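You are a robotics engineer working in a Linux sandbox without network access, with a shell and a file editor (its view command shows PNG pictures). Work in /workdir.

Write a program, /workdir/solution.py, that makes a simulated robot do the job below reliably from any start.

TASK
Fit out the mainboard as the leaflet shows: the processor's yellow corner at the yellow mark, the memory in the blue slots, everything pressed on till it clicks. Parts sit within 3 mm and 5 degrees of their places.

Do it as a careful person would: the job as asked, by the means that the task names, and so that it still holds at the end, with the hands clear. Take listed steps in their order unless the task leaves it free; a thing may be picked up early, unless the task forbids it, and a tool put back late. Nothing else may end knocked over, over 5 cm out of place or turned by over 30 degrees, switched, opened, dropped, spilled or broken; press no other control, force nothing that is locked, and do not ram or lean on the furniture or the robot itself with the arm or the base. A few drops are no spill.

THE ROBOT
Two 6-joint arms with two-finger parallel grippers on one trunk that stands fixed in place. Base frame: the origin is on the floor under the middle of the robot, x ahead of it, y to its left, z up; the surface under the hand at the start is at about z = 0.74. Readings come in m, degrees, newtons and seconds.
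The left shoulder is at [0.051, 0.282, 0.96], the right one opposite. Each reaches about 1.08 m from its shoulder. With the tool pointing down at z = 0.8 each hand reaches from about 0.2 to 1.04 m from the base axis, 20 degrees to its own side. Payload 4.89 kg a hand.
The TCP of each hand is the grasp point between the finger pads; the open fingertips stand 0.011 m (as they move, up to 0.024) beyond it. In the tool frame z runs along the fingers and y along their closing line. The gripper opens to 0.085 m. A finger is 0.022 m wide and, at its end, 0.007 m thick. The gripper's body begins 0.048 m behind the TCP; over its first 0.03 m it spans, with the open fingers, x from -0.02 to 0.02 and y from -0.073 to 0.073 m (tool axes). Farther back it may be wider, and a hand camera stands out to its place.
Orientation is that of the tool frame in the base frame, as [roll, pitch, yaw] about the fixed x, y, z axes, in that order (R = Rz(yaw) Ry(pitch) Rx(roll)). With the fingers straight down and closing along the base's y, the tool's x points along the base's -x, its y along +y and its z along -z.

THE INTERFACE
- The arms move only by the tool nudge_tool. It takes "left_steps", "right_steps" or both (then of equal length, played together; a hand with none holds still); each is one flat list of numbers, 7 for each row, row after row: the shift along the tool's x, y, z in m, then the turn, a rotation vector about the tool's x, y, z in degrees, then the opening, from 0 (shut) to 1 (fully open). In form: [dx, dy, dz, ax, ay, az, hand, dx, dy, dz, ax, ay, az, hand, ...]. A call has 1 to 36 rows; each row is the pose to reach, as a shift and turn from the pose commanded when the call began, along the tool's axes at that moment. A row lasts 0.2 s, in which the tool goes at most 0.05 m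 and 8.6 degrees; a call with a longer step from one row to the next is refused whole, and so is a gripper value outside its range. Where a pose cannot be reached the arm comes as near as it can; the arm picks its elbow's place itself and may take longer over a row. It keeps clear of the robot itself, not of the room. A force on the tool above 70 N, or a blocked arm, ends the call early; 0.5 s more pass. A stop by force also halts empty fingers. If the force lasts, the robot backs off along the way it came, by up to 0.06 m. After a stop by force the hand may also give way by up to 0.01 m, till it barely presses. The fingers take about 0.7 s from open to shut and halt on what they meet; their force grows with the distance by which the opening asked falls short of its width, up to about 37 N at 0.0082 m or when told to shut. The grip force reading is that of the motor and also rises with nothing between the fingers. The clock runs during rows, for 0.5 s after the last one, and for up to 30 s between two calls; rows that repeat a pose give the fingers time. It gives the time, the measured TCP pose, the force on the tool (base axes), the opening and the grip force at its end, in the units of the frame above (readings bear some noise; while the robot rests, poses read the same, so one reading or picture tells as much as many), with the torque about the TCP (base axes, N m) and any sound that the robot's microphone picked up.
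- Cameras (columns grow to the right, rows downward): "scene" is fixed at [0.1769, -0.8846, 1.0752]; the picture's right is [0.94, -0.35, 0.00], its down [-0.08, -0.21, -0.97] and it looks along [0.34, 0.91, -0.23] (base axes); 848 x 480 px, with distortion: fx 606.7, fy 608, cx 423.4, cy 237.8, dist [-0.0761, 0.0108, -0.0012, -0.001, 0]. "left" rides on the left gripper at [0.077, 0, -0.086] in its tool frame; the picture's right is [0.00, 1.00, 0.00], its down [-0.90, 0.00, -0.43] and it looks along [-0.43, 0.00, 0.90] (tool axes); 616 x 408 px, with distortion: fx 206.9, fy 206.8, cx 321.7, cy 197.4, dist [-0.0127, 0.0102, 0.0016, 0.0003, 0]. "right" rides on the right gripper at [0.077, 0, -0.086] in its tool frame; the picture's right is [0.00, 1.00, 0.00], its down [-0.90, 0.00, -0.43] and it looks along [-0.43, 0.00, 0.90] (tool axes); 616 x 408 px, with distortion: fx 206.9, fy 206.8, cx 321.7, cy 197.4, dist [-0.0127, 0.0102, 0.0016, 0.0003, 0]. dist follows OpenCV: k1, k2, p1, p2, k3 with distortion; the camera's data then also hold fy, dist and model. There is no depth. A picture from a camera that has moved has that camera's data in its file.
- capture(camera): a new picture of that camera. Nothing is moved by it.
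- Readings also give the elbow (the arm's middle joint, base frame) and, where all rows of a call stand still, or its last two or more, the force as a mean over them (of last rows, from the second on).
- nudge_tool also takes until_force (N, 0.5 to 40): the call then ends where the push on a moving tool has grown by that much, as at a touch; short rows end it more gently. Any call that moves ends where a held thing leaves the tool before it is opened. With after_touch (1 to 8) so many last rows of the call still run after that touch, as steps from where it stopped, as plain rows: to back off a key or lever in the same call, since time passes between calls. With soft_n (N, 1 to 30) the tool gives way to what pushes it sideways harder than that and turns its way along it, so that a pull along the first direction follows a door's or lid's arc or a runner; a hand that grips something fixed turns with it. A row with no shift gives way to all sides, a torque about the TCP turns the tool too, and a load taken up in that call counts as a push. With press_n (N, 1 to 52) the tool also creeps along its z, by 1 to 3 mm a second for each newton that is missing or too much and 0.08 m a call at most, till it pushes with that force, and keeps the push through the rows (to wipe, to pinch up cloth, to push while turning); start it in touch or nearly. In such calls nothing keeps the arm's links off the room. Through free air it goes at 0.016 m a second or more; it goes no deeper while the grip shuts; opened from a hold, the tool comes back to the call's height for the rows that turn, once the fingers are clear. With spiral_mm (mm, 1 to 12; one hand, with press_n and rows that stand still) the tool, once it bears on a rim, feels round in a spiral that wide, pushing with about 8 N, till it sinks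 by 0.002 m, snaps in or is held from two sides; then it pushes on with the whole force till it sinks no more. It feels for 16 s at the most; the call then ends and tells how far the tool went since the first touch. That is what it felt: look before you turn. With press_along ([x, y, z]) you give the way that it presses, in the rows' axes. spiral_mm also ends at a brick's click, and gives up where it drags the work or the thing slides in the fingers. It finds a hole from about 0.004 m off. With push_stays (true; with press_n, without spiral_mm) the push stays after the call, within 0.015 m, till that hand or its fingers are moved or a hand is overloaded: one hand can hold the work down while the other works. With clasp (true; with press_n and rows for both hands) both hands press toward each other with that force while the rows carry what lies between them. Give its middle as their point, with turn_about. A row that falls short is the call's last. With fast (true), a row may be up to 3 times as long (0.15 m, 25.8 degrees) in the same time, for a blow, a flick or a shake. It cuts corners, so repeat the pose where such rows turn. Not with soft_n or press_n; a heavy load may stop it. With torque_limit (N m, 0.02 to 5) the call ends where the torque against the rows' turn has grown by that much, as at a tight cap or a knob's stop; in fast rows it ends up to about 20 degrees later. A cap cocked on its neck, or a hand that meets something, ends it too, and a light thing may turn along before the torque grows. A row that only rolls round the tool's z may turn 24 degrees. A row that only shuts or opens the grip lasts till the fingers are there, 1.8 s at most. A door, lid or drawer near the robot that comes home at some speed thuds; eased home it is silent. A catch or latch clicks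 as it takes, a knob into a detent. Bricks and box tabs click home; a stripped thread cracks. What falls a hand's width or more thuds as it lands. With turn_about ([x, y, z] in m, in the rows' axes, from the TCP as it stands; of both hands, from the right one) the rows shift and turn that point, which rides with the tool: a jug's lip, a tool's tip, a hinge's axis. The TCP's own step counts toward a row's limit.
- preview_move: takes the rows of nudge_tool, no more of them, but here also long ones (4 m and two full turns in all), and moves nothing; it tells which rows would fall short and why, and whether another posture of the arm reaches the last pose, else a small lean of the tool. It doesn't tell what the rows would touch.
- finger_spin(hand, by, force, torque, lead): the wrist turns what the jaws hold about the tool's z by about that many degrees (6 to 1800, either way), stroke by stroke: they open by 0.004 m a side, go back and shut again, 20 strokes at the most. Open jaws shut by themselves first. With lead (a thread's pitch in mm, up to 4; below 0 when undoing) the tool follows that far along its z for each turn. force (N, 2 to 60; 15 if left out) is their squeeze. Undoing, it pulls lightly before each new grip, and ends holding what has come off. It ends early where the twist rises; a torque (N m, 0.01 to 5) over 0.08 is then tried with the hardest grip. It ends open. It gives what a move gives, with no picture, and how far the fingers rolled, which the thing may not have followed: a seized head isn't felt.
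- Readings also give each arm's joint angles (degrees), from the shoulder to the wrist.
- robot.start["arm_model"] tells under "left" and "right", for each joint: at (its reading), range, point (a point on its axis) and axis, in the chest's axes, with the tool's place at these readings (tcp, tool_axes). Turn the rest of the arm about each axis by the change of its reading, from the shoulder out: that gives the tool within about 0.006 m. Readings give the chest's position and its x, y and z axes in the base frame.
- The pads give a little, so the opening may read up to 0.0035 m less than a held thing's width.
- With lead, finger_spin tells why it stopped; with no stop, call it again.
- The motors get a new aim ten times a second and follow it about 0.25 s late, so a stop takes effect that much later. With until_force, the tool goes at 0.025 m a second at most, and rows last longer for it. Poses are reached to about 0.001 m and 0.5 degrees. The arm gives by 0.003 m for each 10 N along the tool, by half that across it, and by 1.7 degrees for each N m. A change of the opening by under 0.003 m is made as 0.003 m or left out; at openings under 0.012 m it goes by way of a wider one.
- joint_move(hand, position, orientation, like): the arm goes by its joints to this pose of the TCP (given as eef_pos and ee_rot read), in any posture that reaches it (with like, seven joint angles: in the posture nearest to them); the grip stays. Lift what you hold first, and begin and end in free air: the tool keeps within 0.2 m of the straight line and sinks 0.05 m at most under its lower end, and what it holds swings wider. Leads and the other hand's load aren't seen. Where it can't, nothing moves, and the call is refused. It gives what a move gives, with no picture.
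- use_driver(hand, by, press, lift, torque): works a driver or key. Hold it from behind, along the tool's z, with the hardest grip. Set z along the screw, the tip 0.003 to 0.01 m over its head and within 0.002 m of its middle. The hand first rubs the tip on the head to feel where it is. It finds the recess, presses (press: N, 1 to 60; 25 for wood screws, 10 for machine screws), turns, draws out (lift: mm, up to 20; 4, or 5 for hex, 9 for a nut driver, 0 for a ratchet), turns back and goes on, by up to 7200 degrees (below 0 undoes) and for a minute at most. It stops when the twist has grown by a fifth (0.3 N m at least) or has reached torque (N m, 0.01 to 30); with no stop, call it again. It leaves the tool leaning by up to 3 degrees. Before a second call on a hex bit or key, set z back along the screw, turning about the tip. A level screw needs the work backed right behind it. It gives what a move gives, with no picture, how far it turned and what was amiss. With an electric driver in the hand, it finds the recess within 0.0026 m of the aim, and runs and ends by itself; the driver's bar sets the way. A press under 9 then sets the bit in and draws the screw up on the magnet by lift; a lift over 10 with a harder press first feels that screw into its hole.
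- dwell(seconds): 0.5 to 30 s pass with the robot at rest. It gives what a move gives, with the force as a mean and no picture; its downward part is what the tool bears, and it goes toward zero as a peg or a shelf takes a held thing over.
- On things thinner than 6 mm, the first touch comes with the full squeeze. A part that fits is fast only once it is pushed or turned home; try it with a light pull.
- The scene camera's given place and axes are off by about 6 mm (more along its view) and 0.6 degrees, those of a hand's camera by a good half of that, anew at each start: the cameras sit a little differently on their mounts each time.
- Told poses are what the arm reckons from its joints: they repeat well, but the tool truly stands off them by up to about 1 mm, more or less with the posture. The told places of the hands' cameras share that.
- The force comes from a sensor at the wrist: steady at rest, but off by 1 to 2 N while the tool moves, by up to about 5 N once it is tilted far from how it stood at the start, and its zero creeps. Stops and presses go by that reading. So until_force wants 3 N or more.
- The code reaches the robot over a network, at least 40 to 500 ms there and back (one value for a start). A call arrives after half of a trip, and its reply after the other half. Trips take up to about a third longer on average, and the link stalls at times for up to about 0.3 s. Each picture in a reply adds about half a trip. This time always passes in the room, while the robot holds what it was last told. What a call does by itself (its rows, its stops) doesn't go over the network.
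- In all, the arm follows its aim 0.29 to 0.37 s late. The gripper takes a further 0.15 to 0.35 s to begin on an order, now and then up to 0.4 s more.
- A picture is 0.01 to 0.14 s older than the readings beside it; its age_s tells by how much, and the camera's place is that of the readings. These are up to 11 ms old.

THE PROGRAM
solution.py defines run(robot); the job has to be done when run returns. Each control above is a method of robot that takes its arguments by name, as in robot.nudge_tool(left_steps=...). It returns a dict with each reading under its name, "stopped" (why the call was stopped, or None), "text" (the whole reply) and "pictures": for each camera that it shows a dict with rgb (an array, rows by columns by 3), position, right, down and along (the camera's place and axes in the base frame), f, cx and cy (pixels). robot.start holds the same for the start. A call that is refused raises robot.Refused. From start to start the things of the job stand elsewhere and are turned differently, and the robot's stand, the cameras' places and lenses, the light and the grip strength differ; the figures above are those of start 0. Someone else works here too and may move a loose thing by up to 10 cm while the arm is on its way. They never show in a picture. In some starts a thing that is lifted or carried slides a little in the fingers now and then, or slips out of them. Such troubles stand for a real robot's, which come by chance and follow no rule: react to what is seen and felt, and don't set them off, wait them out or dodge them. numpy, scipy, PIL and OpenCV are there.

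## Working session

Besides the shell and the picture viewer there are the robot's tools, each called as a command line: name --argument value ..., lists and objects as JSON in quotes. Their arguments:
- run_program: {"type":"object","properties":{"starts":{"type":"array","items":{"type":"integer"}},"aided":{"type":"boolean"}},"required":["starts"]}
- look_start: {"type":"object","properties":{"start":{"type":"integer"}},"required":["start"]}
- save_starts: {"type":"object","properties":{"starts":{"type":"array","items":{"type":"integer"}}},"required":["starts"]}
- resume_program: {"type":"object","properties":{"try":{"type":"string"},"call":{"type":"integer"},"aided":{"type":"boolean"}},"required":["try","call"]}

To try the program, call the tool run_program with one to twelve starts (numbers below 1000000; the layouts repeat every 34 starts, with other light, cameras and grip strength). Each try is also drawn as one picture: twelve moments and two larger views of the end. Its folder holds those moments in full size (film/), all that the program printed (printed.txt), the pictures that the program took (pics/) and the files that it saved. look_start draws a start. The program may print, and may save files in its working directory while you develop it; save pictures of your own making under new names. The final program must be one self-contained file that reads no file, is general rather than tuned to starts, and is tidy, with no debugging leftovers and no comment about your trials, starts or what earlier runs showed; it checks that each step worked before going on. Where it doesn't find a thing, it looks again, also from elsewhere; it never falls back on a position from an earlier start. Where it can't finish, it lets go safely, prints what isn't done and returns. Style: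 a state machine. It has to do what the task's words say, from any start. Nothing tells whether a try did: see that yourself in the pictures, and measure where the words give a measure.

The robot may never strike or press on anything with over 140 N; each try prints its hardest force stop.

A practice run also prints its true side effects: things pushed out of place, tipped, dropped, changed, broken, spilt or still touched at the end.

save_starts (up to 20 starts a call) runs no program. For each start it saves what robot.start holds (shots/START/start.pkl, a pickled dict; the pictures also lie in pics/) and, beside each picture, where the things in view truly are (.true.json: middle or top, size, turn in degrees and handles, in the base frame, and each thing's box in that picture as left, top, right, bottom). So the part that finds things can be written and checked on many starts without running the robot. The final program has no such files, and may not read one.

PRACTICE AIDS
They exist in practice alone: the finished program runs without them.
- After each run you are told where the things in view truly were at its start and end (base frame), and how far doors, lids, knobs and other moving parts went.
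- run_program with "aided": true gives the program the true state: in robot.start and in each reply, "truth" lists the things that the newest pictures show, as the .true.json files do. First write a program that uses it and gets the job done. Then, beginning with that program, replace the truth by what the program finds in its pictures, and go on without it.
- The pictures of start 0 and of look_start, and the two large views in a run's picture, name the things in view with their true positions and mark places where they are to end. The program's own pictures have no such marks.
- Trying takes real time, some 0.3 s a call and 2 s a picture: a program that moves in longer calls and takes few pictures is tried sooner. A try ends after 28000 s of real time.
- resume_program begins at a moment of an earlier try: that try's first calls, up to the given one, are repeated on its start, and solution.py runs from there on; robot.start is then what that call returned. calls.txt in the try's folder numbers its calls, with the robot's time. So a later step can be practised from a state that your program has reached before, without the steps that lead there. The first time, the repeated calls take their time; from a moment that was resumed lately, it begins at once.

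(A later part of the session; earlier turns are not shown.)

```bash
cd /workdir/dev/src; cat b2_marks.py c1_vision.py c2_search.py
```

```text
# Small bright components on the mainboard that serve as fiducials.
FIDUCIALS = np.array([(x, y, 0) for x, y in [
    (-116.2, 67.0), (-115.8, 84.2), (-112.7, 89.3), (-109.7, -110.2), (-109.4, 108.9),
    (-107.8, -94.5), (-107.4, -70.1), (-103.0, -43.8), (-99.5, -55.1), (-96.7, -1.1),
    (-96.0, 104.4), (-92.8, -6.6), (-91.8, -39.4), (-90.5, 35.2), (-86.4, 46.2), (-84.6, 35.4),
    (-82.7, -30.6), (-80.0, -24.3), (-79.8, 32.9), (-78.8, 57.7), (-77.6, 51.8), (-75.9, 106.8),
    (-74.4, 64.7), (-74.4, -10.6), (-72.2, 109.0), (-71.0, 76.5), (-70.9, 25.9), (-70.2, 39.7),
    (-69.1, -21.8), (-67.2, 45.9), (-66.0, 79.4), (-64.0, -19.7), (-63.4, 48.4), (-59.9, -30.0),
    (-57.6, -18.1), (-50.6, -93.9), (-50.0, -90.0), (-49.7, -49.0), (-48.8, -84.6),
    (-46.9, -89.2), (-45.9, 112.8), (-43.3, -69.6), (-42.7, -75.4), (-40.9, -60.0),
    (-39.6, 108.8), (-38.5, 1.7), (-35.3, 21.8), (-35.2, -56.8), (-30.6, -47.5), (-29.9, -15.4),
    (-26.6, -8.8), (-23.1, -14.0), (-16.9, 24.4), (-16.7, 19.6), (-16.5, -9.2), (-14.3, -21.8),
    (-13.1, -109.4), (-12.7, 18.7), (-7.6, -110.2), (-6.8, 4.5), (-6.5, -16.9), (-1.5, -13.8),
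    (-0.5, -110.1), (-0.1, 4.0), (2.7, -2.1), (8.3, -1.9), (8.7, -52.8), (11.9, 44.3),
    (13.6, -29.1), (16.4, -40.6), (17.0, -33.7), (18.9, -113.4), (22.4, 47.9), (22.4, -45.4),
    (26.5, 53.4), (28.8, -49.8), (29.2, 47.2), (33.6, 41.1), (36.7, 30.2), (41.1, 38.4),
    (41.7, -52.2), (44.6, -49.5), (48.2, -28.0), (52.4, 40.1), (53.4, -29.7), (56.6, 38.4),
    (63.4, 28.1), (64.3, 34.8), (64.7, 13.7), (74.6, -20.5), (75.5, 0.3), (76.3, -16.6),
    (81.4, 6.3), (90.2, -110.1),
]])


# ----------------------------------------------------------------------------------- vision

Fit = namedtuple('Fit', 'pose quality')
quality = attrgetter('quality')


def camera_pose(picture):
    pose = shift(*np.multiply(picture['position'], 1000))
    axes = np.column_stack([picture[name] for name in ('right', 'down', 'along')])
    pose[:3, :3] = Rotation.from_matrix(axes).as_matrix()
    return pose


class View:
    """An undistorted, white-balanced picture, where it was taken from, and the hands in it."""

    def __init__(self, picture, pose, gains, hands):
        self.focal = float(picture['f'])
        self.centre = np.array([picture['cx'], picture['cy']], float)
        ideal = np.array([[self.focal, 0, picture['cx']], [0, self.focal, picture['cy']], [0, 0, 1]])
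        lens = ideal.copy()
        lens[1, 1] = picture.get('fy', self.focal)
        rgb = np.asarray(picture['rgb'], np.float32)
        self.size = np.array(rgb.shape[1::-1])
        maps = cv2.initUndistortRectifyMap(lens, np.array(picture.get('dist', [0] * 5), float),
                                           None, ideal, rgb.shape[1::-1], cv2.CV_32FC1)
        self.rgb = cv2.remap(rgb, *maps, cv2.INTER_CUBIC, borderMode=cv2.BORDER_REPLICATE)
        self.rgb = cv2.GaussianBlur(self.rgb, (0, 0), 0.6) * np.float32(gains)
        self.pose, self.hands = pose, hands

    def masked(self, bodies):
        """A copy in which some more bodies count as covered."""
        view = copy(self)
        view.hands = [*self.hands, *bodies]
        vars(view).pop('open_pixels', None)
        return view

    @property
    def eye(self):
        return spot(self.pose)

    def pixels(self, local):
        """Pixel positions of points given in the camera's frame."""
        return self.centre + self.focal * local[..., :2] / np.maximum(local[..., 2:], 1.0)

    def project(self, points):
        return self.pixels(carry(inv(self.pose), points))

    def rays(self, pixels):
        return np.c_[(pixels - self.centre) / self.focal, np.ones(len(pixels))] @ self.pose[:3, :3].T

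    def on_level(self, pixels, z):
        rays = self.rays(pixels)
        return self.eye + rays * (z - self.eye[Z]) / np.minimum(rays[:, 2:], -0.01)

    def grain(self, points):
        """The size of a pixel at some points."""
        return np.maximum((points - self.eye) @ self.pose[:3, Z], 20.0) / self.focal

    @cached_property
    def edge_distance(self):
        edges = cv2.Canny(np.clip(self.rgb, 0, 255).astype(np.uint8), 30, 60)
        return cv2.distanceTransform(255 - edges, cv2.DIST_L2, 3)

    @cached_property
    def open_pixels(self):
        """A coarse mask of the pixels that no hand covers."""
        columns, rows = np.meshgrid(*(np.arange(2, n + 2, 4) for n in self.size))
        far = self.eye + 600 * self.rays(np.c_[columns.ravel(), rows.ravel()])
        return ~hidden(self.eye, far, self.hands).reshape(rows.shape)

    def framed(self, pixels):
        return np.all((pixels > 3) & (pixels < self.size - 4), -1)

    def shows(self, pixels):
        cell = np.clip(pixels, 0, self.size - 1).astype(int) >> 2
        return self.framed(pixels) & self.open_pixels[cell[..., 1], cell[..., 0]]

    def colours(self, pixels):
        flat = np.clip(pixels, -9, 9999).astype(np.float32).reshape(len(pixels), -1, 2)
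        found = cv2.remap(self.rgb, flat, None, cv2.INTER_LINEAR, borderMode=cv2.BORDER_REPLICATE)
        return found.reshape(pixels.shape[:-1] + (3,))

    @cached_property
    def specks(self):
        """Pixel positions of the small bright components on green circuit board."""
        red = self.rgb[..., 0]
        blob = cv2.GaussianBlur(red, (0, 0), 0.8) - cv2.GaussianBlur(red, (0, 0), 2.4)
        ground = cv2.medianBlur(np.clip(self.rgb, 0, 255).astype(np.uint8), 9).astype(int)
        green = ground[..., 1] > np.maximum(ground[..., 0] + 12, ground[..., 2] + 8)
        green = cv2.erode(green.astype(np.uint8), np.ones((5, 5)), borderValue=0)
        v, u = np.nonzero((blob == cv2.dilate(blob, np.ones((5, 5)))) & (blob > 9) & (green > 0))
        return np.c_[u + summit(blob[v, u - 1], blob[v, u], blob[v, u + 1]),
                     v + summit(blob[v - 1, u], blob[v, u], blob[v + 1, u])]


def summit(before, peak, after):
    """Where the parabola through three neighbouring samples has its top."""
    return np.clip((after - before) / np.maximum(2 * (2 * peak - before - after), 1e-6), -0.5, 0.5)


def contrast(first, second):
    return norm(first - second, axis=-1) / (norm(first + second, axis=-1) / 2 + 40)


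def edge_likeness(inside, outside, inner, outer):
    """How well the colours on the two sides of edges fit the tones expected there."""
    same = likeness(outside, inner) * (inner < TONE['grey'])
    beyond = np.where(outer == TONE['other'], 1 - 0.6 * same, likeness(outside, outer))
    return likeness(inside, inner) * (0.3 + 0.7 * beyond)


def rough_scores(shape, poses, views, play, stride=1):
    """A quick measure, from 0 to 1, of how well each of many poses explains the views."""
    if len(poses) > 1000 * stride:
        return np.concatenate([rough_scores(shape, half, views, play, stride)
                               for half in np.array_split(poses, 2)])
    directions, columns = shape.aspects
    columns = [column[:, ::stride] for column in columns]
    faces, edges, weight = np.zeros((3, len(poses)))
    for view in views:
        local = inv(view.pose) @ poses
        middle = spot(local, shape.middle)
        seen = np.flatnonzero(view.shows(view.pixels(middle)))
        if not len(seen):
            continue
        local, middle = local[seen], middle[seen]
        aspect = np.argmin(np.einsum('ni,nij->nj', middle, local[:, :3, :3]) @ directions.T, 1)
        points, across, inner, outer, surface, tones = (column[aspect] for column in columns)
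        gap = across * np.maximum(1.3 * middle[:, Z] / view.focal, play)[:, None, None]
        pixels = view.pixels(carry(local, np.hstack([points - gap, points + gap, surface])))
        inside, outside, face = np.split(view.colours(pixels), 3, 1)
        shown = view.shows(pixels[:, -tones.shape[1]:])
        sharp = np.minimum(contrast(inside, outside) / 0.35, 1)
        faces[seen] += np.mean(likeness(face, tones) * shown, 1)
        edges[seen] += np.mean(sharp * edge_likeness(inside, outside, inner, outer), 1)
        weight[seen] += shown.mean(1)
    weight = np.maximum(weight, min(len(views), 2) * 0.9)
    return faces / weight * (0.2 + 0.8 * edges / weight)


def climb(shape, poses, views, spread, rounds=10, brood=24):
    """Improves each pose by random steps that shrink from round to round."""
    random = np.random.default_rng(0)
    rows = np.arange(len(poses))
    for scale in np.geomspace(1, 0.15, rounds):
        steps = random.normal(size=(len(poses), brood, 6)) * spread * scale
        steps *= random.random(steps.shape) < 0.6
        steps[:, 0] = 0
        trials = stepped(poses[:, None], steps, shape.middle)
        scores = rough_scores(shape, trials.reshape(-1, 4, 4), views, spread[X] * scale)
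        scores = scores.reshape(len(poses), brood)
        poses = trials[rows, scores.argmax(1)]
    return poses, scores.max(1)


class EdgeSearch:
    """A shape's outline in one view, with the picture's edges that lie across each point."""

    OFFSETS = np.arange(-18, 19) * 0.5

    def __init__(self, view, shape, pose, blockers):
        self.view = view
        grain = view.grain(spot(pose, shape.middle))
        line = shape.outline(spot(inv(pose), view.eye), 0.9 * grain)
        sides = [carry(pose, line.points + way * grain * line.across) for way in (-1.5, 1.5)]
        pixels = view.project(carry(pose, line.points))
        covered = hidden(view.eye, np.vstack(sides), [*blockers, *view.hands]).reshape(2, -1)
        keep = view.framed(pixels) & ~covered.any(0)
        self.points, self.pixels = line.points[keep], pixels[keep]
        self.share = keep.sum() / max(len(keep), 1)
        if not keep.any():
            return
        along = unit(np.cross(carry(pose, self.points) - view.eye, (sides[1] - sides[0])[keep]))
        tangent = unit(view.project(carry(pose, self.points) + along) - self.pixels)
        self.normals = np.c_[tangent[:, 1], -tangent[:, 0]]
        track = self.pixels[:, None] + self.normals[:, None] * self.OFFSETS[:, None]
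        left, right = (view.colours(track + way * tangent[:, None]) for way in (-0.7, 0.7))
        colour = (left + right) / 2
        slope = norm(colour[:, 3:-1] - colour[:, 1:-3], axis=-1)
        before, slope, after = slope[:, :-2], slope[:, 1:-1], slope[:, 2:]
        self.places = self.OFFSETS[3:-3] + 0.5 * summit(before, slope, after)
        step = contrast(colour[:, 4:-2], colour[:, 2:-4]) - 0.7 * contrast(left, right)[:, 3:-3]
        fitting = edge_likeness(colour[:, :-6], colour[:, 6:],
                                line.inner[keep, None], line.outer[keep, None])
        self.merits = ((slope >= before) & (slope > after)) * np.clip(step / 0.12 - 0.12, 0, 1)
        self.merits = self.merits * (0.1 + 0.9 * fitting)

    def pull(self, pose, pivot, blur):
        """Jacobian, pixel misses and weights of the outline points under a pose."""
        world = carry(pose, self.points)
        local = carry(inv(self.view.pose), world)
        now = np.sum((self.view.pixels(local) - self.pixels) * self.normals, 1)
        misses = self.places - now[:, None]
        weights = self.merits * np.exp(-0.5 * (misses / blur) ** 2)
        miss = np.sum(weights ** 2 * misses, 1) / (np.sum(weights ** 2, 1) + 1e-9)
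        depth = local[:, 2:]
        slope = np.c_[self.normals, -np.sum(self.normals * local[:, :2] / depth, 1)]
        slope = slope * self.view.focal / depth @ self.view.pose[:3, :3].T
        return np.c_[slope, np.cross(world - spot(pose, pivot), slope)], miss, weights.max(1)


def doubt(shifts, turns, frame=np.eye(4)):
    """The information matrix of a pose known to so many mm and degrees along a frame's axes."""
    axes = np.kron(np.eye(2), frame[:3, :3])
    sigma = np.r_[np.broadcast_to(shifts, 3), np.radians(np.broadcast_to(turns, 3))]
    return axes @ np.diag(sigma ** -2.0) @ axes.T


def refine(shape, pose, views, blockers, prior=None, blurs=(4.0, 2.0, 1.0)):
    """Draws a shape's outline onto the pictures' edges; prior is a pose and its information."""
    expected, information = prior or (pose, doubt(8, 15))
    for blur in blurs:
        searches = [EdgeSearch(view, shape, pose, blockers) for view in views]
        searches = [search for search in searches if len(search.points)]
        if not searches:
            return Fit(pose, 0.0)
        for width in blur * np.array([1, 1, 0.85, 0.7, 0.7]):
            pulls = [search.pull(pose, shape.middle, width) for search in searches]
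            slopes, misses, weights = (np.concatenate(column) for column in zip(*pulls))
            weighted = slopes.T * weights / max(width, 1.0) ** 2
            total = weighted @ slopes + information
            drift = step_between(pose, expected, shape.middle)
            pose = stepped(pose, np.linalg.solve(total, weighted @ misses + information @ drift),
                           shape.middle)
    agreement = [colour_agreement(shape, pose, search.view, blockers) for search in searches]
    shown = min(sum(search.share for search in searches) / min(len(views), 2), 1)
    return Fit(pose, weights.sum() / (len(weights) + 8) * np.sqrt(shown)
               * np.mean(np.concatenate(agreement + [[0.5]])))


def colour_agreement(shape, pose, view, blockers):
    """How well the picture's colours fit at those surface points that the view shows."""
    points, tones = shape.surface(spot(inv(pose), view.eye), 16)
    points = carry(pose, points)
    pixels = view.project(points)
    keep = view.framed(pixels) & ~hidden(view.eye, points, [*blockers, *view.hands])
    return likeness(view.colours(pixels[keep]), tones[keep]) if keep.any() else np.zeros(0)


SLOT_DEPTH = 14    # how deep an upright part may stand in a rack or a seat


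def attitudes(symmetry=1, fallen=False):
    """Ways in which a thing may be turned: upright, or else on any face and leaning too."""
    leans = [shift()]
    if fallen:
        spins = np.arange(0, 360 / symmetry, 90)
        leans += [turn('x', angle) @ turn('z', spin) for angle in (45, 90, 135) for spin in spins]
        leans.append(turn('x', 180))
    return [turn('z', yaw) @ lean for lean in leans
            for yaw in np.arange(0, 360 / (symmetry if abs(lean[Z, Z]) > 0.99 else 1), 15)]


def promising(shape, points, views):
    """Which points have one of a shape's main tones, and edges around them, in most views."""
    share = np.bincount(shape.aspects[1][-1].ravel()) / shape.aspects[1][-1].size
    votes, seen = np.zeros((2, len(points)))
    for view in views:
        pixels = view.project(points)
        shown = np.flatnonzero(view.shows(pixels))
        if len(shown):
            column, row = pixels[shown].round().astype(int).T
            fitting = np.max([likeness(view.rgb[row, column], tone)
                              for tone in np.flatnonzero(share > 0.15)], 0)
            near_edge = view.edge_distance[row, column] < 0.7 * shape.radius / view.grain(points[shown])
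            votes[shown] += (fitting > 0.4) & near_edge
            seen[shown] += 1
    return votes > 0.6 * seen


def distinct(shape, poses, scores, count):
    """The best of many poses, leaving out near copies and crowds in one place."""
    order = np.argsort(-scores)[:4000]
    poses, chosen = poses[order], []
    middles, crowd = spot(poses, shape.middle), np.zeros(len(order))
    while len(chosen) < count and crowd.min() < 1:
        best = np.argmax(crowd < 1)
        chosen.append(poses[best])
        near = norm(middles - middles[best], axis=1) < 0.6 * shape.radius
        alike = np.sum(poses[:, :3, :3] * poses[best, :3, :3], (1, 2)) > 2.7
        crowd += near * np.where(alike, 1, 2.5 / count)
    return np.array(chosen)


def lattice(reach, spacing):
    """Level offsets in a square grid."""
    across = [np.arange(-(r // spacing), r // spacing + 1) * spacing for r in np.broadcast_to(reach, 2)]
    return np.stack(np.meshgrid(*across, [0.0]), -1).reshape(-1, 3)


def shifted(pose, offsets):
    poses = np.tile(pose, (len(offsets), 1, 1))
    poses[:, :3, 3] += offsets
    return poses


def best_fits(shape, poses, views, blockers, play, upright):
    """Sifts poses that may be off by `play` down to a few fits that run into nothing else."""
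    if not len(poses):
        return []
    for stride, keep in ((8, 20000), (3, 3000)):
        if len(poses) > keep:
            poses = poses[np.argsort(-rough_scores(shape, poses, views, play, stride))[:keep]]
    poses = distinct(shape, poses, rough_scores(shape, poses, views, play), 30)
    spread = [play, play] + ([0, 0, 0] if upright else [3, 0.2, 0.2]) + [0.12]
    poses = distinct(shape, *climb(shape, poses, views, np.array(spread)), 10)
    information = doubt((10, 10, 1), (0.3, 0.3, 10)) if upright else doubt(8, 15)
    fits = [refine(shape, pose, views, blockers, (pose, information)) for pose in poses]
    drawn = [shift(z=SLOT_DEPTH * (tilt_of(fit.pose) < 30)) @ fit.pose for fit in fits]
    return [fit for fit, pose in zip(fits, drawn) if clearance(Body(shape, pose), blockers, 0) > -4]


def search(shape, views, blockers, centre, reach, ways, levels):
    """Fits of a shape that rests on one of some levels within reach of a centre, best first."""
    upright = all(tilt_of(way) < 1 for way in ways)
    twins = [Body(shape.wrapping, body.pose) for body in blockers if body.shape is shape]
    if twins:
        views = [view.masked(twins) for view in views]
    spacing = max(3.5, shape.radius / 7)
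    grid = lattice(reach, spacing) + [centre[X], centre[Y], 0]

    @lru_cache(None)
    def middles(height):
        points = grid + [0, 0, height]
        return points[promising(shape, points, views)]

    poses = []
    for way, level in product(ways, levels):
        height = level - carry(way, shape.corners - shape.middle)[:, Z].min()
        poses.append(shifted(way, middles(round(height)) - spot(way, shape.middle)))
    fits = best_fits(shape, np.concatenate(poses), views, blockers, spacing / 2, upright)
    if fits:
        qualities = np.array([fit.quality for fit in fits])
        for pose in distinct(shape, np.array([fit.pose for fit in fits]), qualities, 2):
            turned = [stepped(pose, [0, 0, 0, 0, 0, k * np.pi / 2], shape.middle) for k in range(4)]
            nearby = lattice(0.6 * shape.radius, spacing / 3)
            poses = np.concatenate([shifted(start, nearby) for start in turned])
            fits += best_fits(shape, poses, views, blockers, spacing / 5, upright)
    return sorted(fits, key=quality, reverse=True)


def ripple(shape, pose, view):
    """How much more a view shows a shape's upper part striped along its x than across it."""
    *halves, top = shape.corners.max(0)
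    grid = np.meshgrid(*(np.arange(-half / 2, half / 2, 1.2) for half in halves), [0.85 * top],
                       indexing='ij')
    pixels = view.project(carry(pose, np.stack(grid, -1)[:, :, 0]))
    grey = view.colours(pixels).mean(-1)
    stripes = np.abs(np.diff(grey, 2, Y)).mean() - np.abs(np.diff(grey, 2, X)).mean()
    return stripes * view.shows(pixels).mean()


def right_way_round(kind, pose, views, blockers):
    """Of the turns that give a part the same outline, the one that its marks and fins show."""
    shape = kind.shape
    flips = [shift(), shift(z=2 * shape.middle[Z]) @ turn('x', 180)][:1 + kind.reversible]
    if tilt_of(pose) < 60 or (kind.finned and tilt_of(pose) > 150):
        flips = [min(flips, key=lambda flip: tilt_of(pose @ flip))]
    poses = np.array([pose @ flip @ turn('z', 360 * k / kind.lookalikes) for flip in flips
                      for k in range(max(kind.lookalikes // kind.symmetry, 1))])
    evidence = 4 * poses[:, Z, Z] + 2 * (np.arange(len(poses)) == 0)
    for view in views:
        points = carry(pose, shape.surface(spot(inv(pose), view.eye), 70)[0])
        pixels = view.project(points)
        area = cv2.contourArea(cv2.convexHull(pixels.astype(np.float32))) / len(points)
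        shown = view.framed(pixels) & ~hidden(view.eye, points, [*blockers, *view.hands])
        for index, back in enumerate(inv(poses)):
            tones = shape.cast(spot(back, view.eye), carry(back, points))[1]
            evidence[index] += (3 * ripple(shape, poses[index], view) if kind.finned
                                else area * likeness(view.colours(pixels), tones)[shown].sum())
    return poses[evidence.argmax()]
```

```bash
cd /workdir/dev/src; cat d_hand.py e_board.py f_bench.py g_plan.py
```

```text
# ------------------------------------------------------------------------------------ hands

# A hand's frame is the tool frame turned so that z points up and x ahead with the fingers down.
UPRIGHT = turn('y', 180)
SPAN = 85.0


class Setback(Exception):
    """A step did not go as planned."""


def fingertip(opening):
    """How far the fingertips stand beyond the TCP."""
    return np.sqrt(57.5 ** 2 - (opening / 2 - 5.5) ** 2) - 33


def gripper(opening):
    """The shape of a hand with its camera and wrist."""
    return gripper_shape(round(2 * float(np.clip(opening, 0, SPAN))) / 2)


@lru_cache(None)
def gripper_shape(opening):
    inner, tip = opening / 2, -fingertip(opening)
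    elbow = (62 + 0.07 * opening, 64 + 0.28 * opening)
    sections = [
        (11, [(inner, tip), (inner + 7, tip), (inner + 7, tip + 38), (inner, tip + 38)]),
        (8, [(inner + 6, tip + 4), (inner + 9, tip + 4), (inner + 15, tip + 25),
             (inner + 15, tip + 40), (inner + 6, tip + 40)]),
        (15, [(inner + 1, tip + 38), (inner + 16, tip + 37), (inner + 32, tip + 47), elbow,
              (elbow[0] - 8, elbow[1] + 12), (8, 80)])]
    fingers = [prism([(side * y, z) for y, z in section], (-half, half), axis=X)
               for half, section in sections for side in (1, -1)]
    return Shape(*fingers, box(20, 28, (48, 80)), drum(42, (66, 150), sides=8),
                 drum(58, (150, 300), sides=8), box((-105, 54), 20, (80, 128)))


class Hand:
    """One arm with its gripper and camera."""

    ARM_LENGTH, WRIST_OFFSET, WRIST_LINK, TOOL_LENGTH = 817.0, 134.0, 100.0, 242.0

    def __init__(self, robot, side):
        self.robot, self.side = robot, side
        self.outward = 1 if side == 'left' else -1
        base = np.add(robot.start['arm_model'][side]['point'][0], robot.start['chest position'])
        self.shoulder = base * 1000
        self.frame = np.eye(4)    # takes this arm's readings into the frame shared by both arms
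        self.mount = np.eye(4)    # how the camera sits off its given place
        self.other = self.load = None
        self.table_colours, self.clicks = [], 0
        self.read(robot.start)
        self.opening = min(self.width, SPAN)

    def read(self, reply):
        position = np.multiply(reply[self.side + '_eef_pos'], 1000)
        self.reading = shift(*position) @ turn('xyz', reply[self.side + '_ee_rot']) @ UPRIGHT
        self.width = reply[self.side + '_grip_width'] * 1000
        self.force = np.array(reply[self.side + '_contact_force'])
        self.stopped = reply['stopped']
        self.clicks += any(line.startswith('heard') and ('snap' in line or 'click' in line)
                           for line in reply['text'].splitlines())

    @property
    def pose(self):
        return self.frame @ self.reading

    @property
    def body(self):
        return Body(gripper(self.width), self.pose)

    def reaches(self, pose):
        """Whether the arm can take a pose without stretching out or twisting to its limit."""
        wrist = spot(pose, (0, 0, self.TOOL_LENGTH)) - self.shoulder
        radius = np.hypot(wrist[X], wrist[Y])
        if radius < 1.5 * self.WRIST_OFFSET or abs(yaw_of(pose)) > 140:
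            return False
        heading = np.arctan2(wrist[Y], wrist[X]) + self.outward * np.arcsin(self.WRIST_OFFSET / radius)
        lateral = np.array([-np.sin(heading), np.cos(heading), 0])
        link = unit(np.cross(lateral, pose[:3, Z]))
        stretch = norm(wrist - lateral * (wrist @ lateral) - self.WRIST_LINK * link)
        return (130 < stretch < self.ARM_LENGTH - 8 and link @ pose[:3, X] > -0.95
                and abs(lateral @ pose[:3, Z]) < 0.95)

    def play(self, poses, **limits):
        """Passes through poses, a row each, reckoned from where the hand stands."""
        tool, rows = inv(self.pose @ UPRIGHT), []
        for pose in poses:
            step = step_between(np.eye(4), tool @ pose @ UPRIGHT)
            rows += [*step[:3] / 1000, *np.degrees(step[3:]), self.opening / SPAN]
        self.read(self.robot.nudge_tool(**{self.side + '_steps': list(map(float, rows))}, **limits))
        if self.load and 'left the tool' in str(self.stopped):
            self.load.hand_to(None)
            raise Setback('it slipped out of the fingers')

    def move(self, target, pace=40.0):
        """Moves smoothly along a straight line through free air."""
        start = self.pose
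        distance, angle = apart(start, target)
        angle = max(angle, abs(yaw_of(target) - yaw_of(start)))
        cruise = int(np.ceil(max(distance / pace, angle / 7, 1)))
        if cruise > 22:
            self.move(blend(start, target, 0.5), pace)
            return self.move(target, pace)
        speeds = np.convolve(np.ones(cruise), np.ones(3 if distance > 8 or angle > 4 else 1))
        self.play([blend(start, target, share) for share in speeds.cumsum() / speeds.sum()] + [target])
        distance, angle = apart(self.pose, target)
        if self.stopped or distance > 6 or angle > 3:
            raise Setback(self.stopped or 'the arm fell short of its aim')

    def settle(self, target):
        """Takes out what is left between the hand and a target close by."""
        for _ in range(3):
            distance, angle = apart(self.pose, target)
            if distance < 0.2 and angle < 0.2:
                break
            self.move(target)

    def feel(self, depth, force, way=(0, 0, -1), slow=24.0):
        """Moves by up to `depth`, the last of it slowly, and tells whether it met a force."""
        brisk = max(depth - slow, 0)
        depths = np.r_[np.linspace(0, brisk, int(np.ceil(brisk / 10)) + 1)[1:],
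                       np.linspace(brisk, depth, int(np.ceil((depth - brisk) / 1.5)) + 1)[1:], depth]
        self.play([shift(*np.multiply(way, d)) @ self.pose for d in depths], until_force=force)
        return bool(self.stopped)

    def grip(self, opening):
        self.opening = float(np.clip(opening, 0, SPAN))
        self.play([self.pose] * 2)

    def look(self):
        picture = self.robot.capture(camera=self.side)['pictures'][self.side]
        self.table_colours.append(table_colour(picture['rgb']))
        gains = TABLE_GREY / np.median(self.table_colours, 0)
        pose = self.frame @ camera_pose(picture) @ self.mount
        return View(picture, pose, gains, [self.body, self.other.body])


def blend(start, end, share):
    """A hand pose between two others; the yaw never passes through the back."""
    yaws = np.array([yaw_of(start), yaw_of(end)])
    leans = [step_between(turn('z', yaw), pose) for yaw, pose in zip(yaws, (start, end))]
    weights = np.array([1 - share, share])
    return stepped(turn('z', weights @ yaws), weights @ leans)


def table_colour(rgb):
    """The commonest light colour in the half of a picture that looks down at the table."""
    colours = np.asarray(rgb, float)[:len(rgb) // 2:4, ::4].reshape(-1, 3)
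    colours = colours[colours.min(1) >= np.percentile(colours.min(1), 65)]
    colour = np.median(colours, 0)
    for _ in range(4):
        distance = norm(colours - colour, axis=1)
        colour = np.median(colours[distance <= np.median(distance)], 0)
    return np.maximum(colour, 1)


# ------------------------------------------------------------------- the board as a yardstick

def match_fiducials(view, board, play):
    """Pairs the board's fiducials with a view's specks, which may be off by `play`."""
    pixels = view.specks
    found = carry(inv(board), view.on_level(pixels, spot(board)[Z]))[:, :2]
    offsets = (FIDUCIALS[None, :, :2] - found[:, None]).reshape(-1, 2)
    offsets = offsets[norm(offsets, axis=1) < play]
    if len(offsets) < 8:
        return FIDUCIALS[:0], pixels[:0]
    votes = cKDTree(offsets).query_ball_point(offsets, 1.2, return_length=True)
    mapped, rows = found + offsets[votes.argmax()], np.c_[found, np.ones(len(found))]
    for tolerance in (1.6, 1.3, 1.0, 0.9):
        distance, index = cKDTree(FIDUCIALS[:, :2]).query(mapped)
        close = distance < tolerance
        if close.sum() < 8:
            return FIDUCIALS[:0], pixels[:0]
        mapped = rows @ np.linalg.lstsq(rows[close], FIDUCIALS[index[close], :2], rcond=None)[0]
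    return FIDUCIALS[index[close]], pixels[close]


def solve(misses, sigmas):
    """The small step, of about the given size, that leaves the least pixel misses."""
    def residuals(scaled):
        miss = misses(scaled * sigmas).ravel() / 0.3
        return np.r_[miss / (1 + (miss / 2) ** 2) ** 0.25, scaled]

    return least_squares(residuals, np.zeros(len(sigmas))).x * sigmas


def calibrate(views, board):
    """How a camera sits off its given place, and the board's pose, from views of the board."""
    mount = np.eye(4)
    for play in (18, 5):
        pairs = [(view, *match_fiducials(view, board, play)) for view in views]
        pairs = [pair for pair in pairs if len(pair[1]) >= 40]
        if len(pairs) < 3:
            raise Setback('the mainboard is not seen well enough')

        def misses(step):
            change, pose = stepped(np.eye(4), step[:6]), stepped(board, step[6:])
            return np.vstack([view.pixels(carry(inv(view.pose @ change) @ pose, points)) - pixels
                              for view, points, pixels in pairs])

        step = solve(misses, np.array([4, 4, 4, 0.01, 0.01, 0.01, 10, 10, 5, 1e-5, 1e-5, 0.03]))
        change, board = stepped(np.eye(4), step[:6]), levelled(stepped(board, step[6:]))
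        mount = mount @ change
        for view in views:
            view.pose = view.pose @ change
    return mount, board


def register(view, board):
    """Corrects a view's pose by the fiducials that it shows, and tells the correction."""
    points, pixels = match_fiducials(view, board, 5)

    def misses(step):
        return view.pixels(carry(inv(stepped(view.pose, step)) @ board, points)) - pixels

    given = view.pose
    view.pose = stepped(given, solve(misses, np.array([0.7] * 3 + [0.002] * 3)))
    return view.pose @ inv(given)


# -------------------------------------------------------------------------------- the bench

TABLE = Shape(box(2000, 2000, (-50, 0), 'plain'))


@dataclass(eq=False)
class Part:
    """One part; its place is told in the frame of the hand that holds it, if any does."""

    kind: Kind
    place: np.ndarray
    holder: Hand = None
    seated: bool = False

    @property
    def pose(self):
        return self.holder.pose @ self.place if self.holder else self.place

    @pose.setter
    def pose(self, pose):
        self.place = inv(self.holder.pose) @ pose if self.holder else pose

    @property
    def body(self):
        return Body(self.kind.shape, self.pose)

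    @property
    def middle(self):
        return spot(self.pose, self.kind.shape.middle)

    def hand_to(self, hand):
        pose = self.pose
        if self.holder:
            self.holder.load = None
        if hand:
            hand.load = self
        self.holder, self.pose = hand, pose


class Bench:
    """What is known of the things on the table, and safe ways for the hands among them."""

    def __init__(self, robot):
        self.hands = left, right = Hand(robot, 'left'), Hand(robot, 'right')
        left.other, right.other = right, left
        self.table, self.board = 740.0, None
        self.fixtures, self.parts = [], []

    def things(self, without=None):
        parts = [part.body for part in self.parts if part is not without]
        return [Body(TABLE, shift(z=self.table)), *self.fixtures, *parts]

    def is_free(self, hand, start, end, margin):
        """Whether a hand and its load keep a margin on the straight way between two poses."""
        others = [*self.things(hand.load), hand.other.body]
        if norm((spot(end) - spot(start))[:2]) > 150:
            # Long ways keep above what may have been moved or has not been found yet.
            others.append(Body(TABLE, shift(z=self.table + (45 if self.parts else 100))))
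        distance, angle = apart(start, end)
        for share in np.linspace(0, 1, int(np.ceil(distance / 15 + angle / 8)) + 1):
            pose = blend(start, end, share)
            moving = [Body(gripper(max(hand.width, hand.opening)), pose)]
            if hand.load:
                moving.append(Body(hand.load.kind.shape, pose @ hand.load.place))
            if any(clearance(body, others, margin) < margin for body in moving):
                return False
        return True

    def travel(self, hand, target):
        """Goes to a pose by the lowest free way: straight, or up, across and down again."""
        start, pace = hand.pose, 25 if hand.load else 40
        if self.is_free(hand, start, target, 20):
            return hand.move(target, pace)
        top = max(spot(start)[Z], spot(target)[Z])
        for lift, detour in sorted(product(range(0, 270, 30), (0, 80, 160)), key=sum):
            up, over = (shift(z=top + lift - spot(pose)[Z]) @ pose for pose in (start, target))
            way = [up, shift(-detour) @ blend(up, over, 0.5), over] if detour else [up, over]
            if (all(self.is_free(hand, *leg, 20) for leg in zip(way, way[1:]))
                    and self.is_free(hand, over, target, 0)):
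                for pose in (*way, target):
                    if max(apart(hand.pose, pose)) > 2:
                        hand.move(pose, pace)
                return None
        raise Setback('no free way leads there')

    def rest(self, hand):
        """Takes a hand out of the way, to its own side."""
        pose = shift(420, hand.outward * 480, self.table + 260)
        if apart(hand.pose, pose)[0] > 10:
            self.travel(hand, pose)


# --------------------------------------------------------------------------------- planning

APPROACH = 45.0    # from how far back the fingers come straight at a part
ROOM = 4.0         # a gap beside the fingers that is good enough

# A grasp is the hand's pose in a part's frame; a stand adds the hand and the part's own pose.
Grasp = namedtuple('Grasp', 'hold width cost')
Stand = namedtuple('Stand', 'cost hand grasp pose opening')
# A part goes from a stand to its seat, to the table to be taken anew, or to a taker in the air.
Route = namedtuple('Route', 'start goal final taker', defaults=[False, None])


@lru_cache(None)
def grasps_of(kind):
    """All the ways to hold a part: each grip, pitched, off centre and less deep."""
    grasps, part = [], [Body(kind.shape, shift())]
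    for (rank, grip), flip, pitch, along, share in product(
            enumerate(kind.grips), (0, 180), range(-180, 180, 15), (0, -4, 4, -8, 8), (1, 0.6)):
        hold = (grip.frame @ turn('z', flip) @ turn('y', pitch)
                @ shift(along, 0, fingertip(grip.width) - share * grip.depth))
        if clearance(Body(gripper(grip.width + 1.5), hold), part, 1) > 0.2:
            lesser = rank > 0 and abs(grip.width - kind.grips[0].width) > 2
            grasps.append(Grasp(hold, grip.width, 3 * lesser + (along / 6) ** 2 + 3 * (1 - share)))
    return grasps


def strain(hand, poses):
    """How awkward poses are for a hand: leaning, twisted, or over on the other hand's side."""
    across = np.maximum(-hand.outward * poses[..., Y, 3], 0)
    cost = (tilt_of(poses) / 22) ** 2 + (yaw_of(poses) / 110) ** 2 + across / 150
    return np.where((tilt_of(poses) < 68) & (across < 300), cost, np.inf)


class Site:
    """A place at which a part is taken or left, in any one of some poses."""

    def __init__(self, poses, slacks, others):
        self.poses, self.slacks, self.others = np.array(poses), slacks, others

    def gap(self, pose, opening):
        return clearance(Body(gripper(opening), pose), self.others, ROOM)

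    def stand(self, hand, grasp):
        """The best way for a hand to hold the part here by a grasp, if there is one."""
        strains, best = strain(hand, self.poses @ grasp.hold), Stand(np.inf, hand, grasp, None, 0)
        for index in np.argsort(strains):
            if strains[index] >= best.cost:
                break
            at = self.poses[index] @ grasp.hold
            if not (all(map(hand.reaches, (at, at @ shift(z=APPROACH), shift(z=90) @ at)))
                    and self.gap(at, grasp.width) > 0.4):
                continue
            for slack in self.slacks:
                opening = min(grasp.width + slack, SPAN)
                gap = min(self.gap(at @ shift(z=back), opening) for back in (0, 12, 28, APPROACH))
                cost = strains[index] + (ROOM - gap) / 2 + 8 / slack - 8 / self.slacks[0]
                if gap > 0.4 and cost < best.cost:
                    best = Stand(cost, hand, grasp, self.poses[index], opening)
        return best


def cheapest(holds, sites, count=1):
    """The stands at all of some sites for those pairs of hand and grasp that cost the least."""
    bounds = [grasp.cost + sum(strain(hand, site.poses @ grasp.hold).min() for site in sites)
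              for hand, grasp in holds]
    ranked = []
    for index in np.argsort(bounds):
        if bounds[index] >= (ranked[-1][0] if len(ranked) == count else np.inf):
            break
        (hand, grasp), stands = holds[index], []
        for site in sites:
            stands.append(site.stand(hand, grasp))
            if stands[-1].pose is None:
                break
        else:
            ranked.append((grasp.cost + sum(stand.cost for stand in stands), stands))
            ranked = sorted(ranked, key=lambda entry: entry[0])[:count]
    return [stands for _, stands in ranked]


def free_patch(bench, part):
    """A bare spot of the table, among the fixtures, that both hands reach."""
    corners = np.vstack([body.bounds for body in bench.fixtures if body.shape is not LEAFLET])
    low, high = corners.min(0)[:2], corners.max(0)[:2]
    probe, others = Shape(box(1, 1, (2, 120))), bench.things(part)[1:]
    spots = lattice((high - low) / 2 - 20, 15) + [*(low + high) / 2, bench.table]

    def merit(point):
        room = clearance(Body(probe, shift(*point)), others, part.kind.shape.radius + 45)
        reached = sum(hand.reaches(shift(z=130) @ shift(*point)) and hand.outward * point[Y] > -270
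                      for hand in bench.hands)
        return room + 25 * reached - norm(point - spot(bench.board)) / 30

    return shift(*max(spots, key=merit))


def meeting(bench, part, giver, taker):
    """Stands in the air at which one hand can take a part over from the other, if any."""
    def side_by_side(first, second):
        still = [Body(gripper(second.width), second.hold)]
        return all(clearance(Body(gripper(first.width + slack), first.hold @ shift(z=back)),
                             still, 3) >= 2.5 for slack, back in ((0, 0), (12, 0), (12, 20), (12, 40)))

    for spin in part.kind.turns:
        grasps = giver.grasp, taker.grasp._replace(hold=spin @ taker.grasp.hold)
        if not (side_by_side(*grasps) and side_by_side(*grasps[::-1])):
            continue
        first, second = (grasp.hold[:3, Z] for grasp in grasps)
        up, left, attitude = unit(first + second), unit(first - second) * giver.hand.outward, shift()
        if norm(up) < 0.5 or norm(left) < 0.5:
            continue
        attitude[:3, :3] = np.cross(left, up), left, up
        for yaw in (0, 30, -30, 60, -60):
            pose = bench.board @ shift(-60, 0, 140) @ turn('z', yaw) @ attitude
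            site = Site([pose @ shift(*-part.kind.shape.middle)], [12], bench.things(part))
            stands = site.stand(giver.hand, grasps[0]), site.stand(taker.hand, grasps[1])
            if all(stand.cost < np.inf for stand in stands):
                return stands
    return None


def plan_route(bench, part, seat, holds):
    """The next leg of a part's way to its seat, for one of some pairs of hand and grasp."""
    kind, others = part.kind, bench.things(part)
    source = [] if part.holder else [Site(part.pose @ kind.turns, (22, 13, 7), others)]
    goal = Site(shift(z=kind.catch) @ seat @ kind.turns, [kind.slack], others)
    for stands in cheapest(holds, [*source, goal]):
        return Route(stands[0], stands[-1], final=True)
    if kind.stands:
        patch = free_patch(bench, part)
        table = Site([patch @ turn('z', yaw) for yaw in range(0, 360, 45)], [kind.slack + 6], others)
        for stands in cheapest(holds, [*source, table]):
            return Route(stands[0], stands[-1])
    givers = [Stand(0, *holds[0], None, 0)] if part.holder else [
        stand for stand, in cheapest(holds, source, 40)]
    takers = [stand for hand in bench.hands
              for stand, in cheapest(list(product([hand], grasps_of(kind))), [goal], 80)]
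    pairs = [pair for pair in product(givers, takers) if pair[0].hand is not pair[1].hand]
    for giver, taker in sorted(pairs, key=lambda pair: sum(s.cost + s.grasp.cost for s in pair)):
        stands = meeting(bench, part, giver, taker)
        if stands:
            return Route(giver, stands[0], taker=stands[1])
    return None
```

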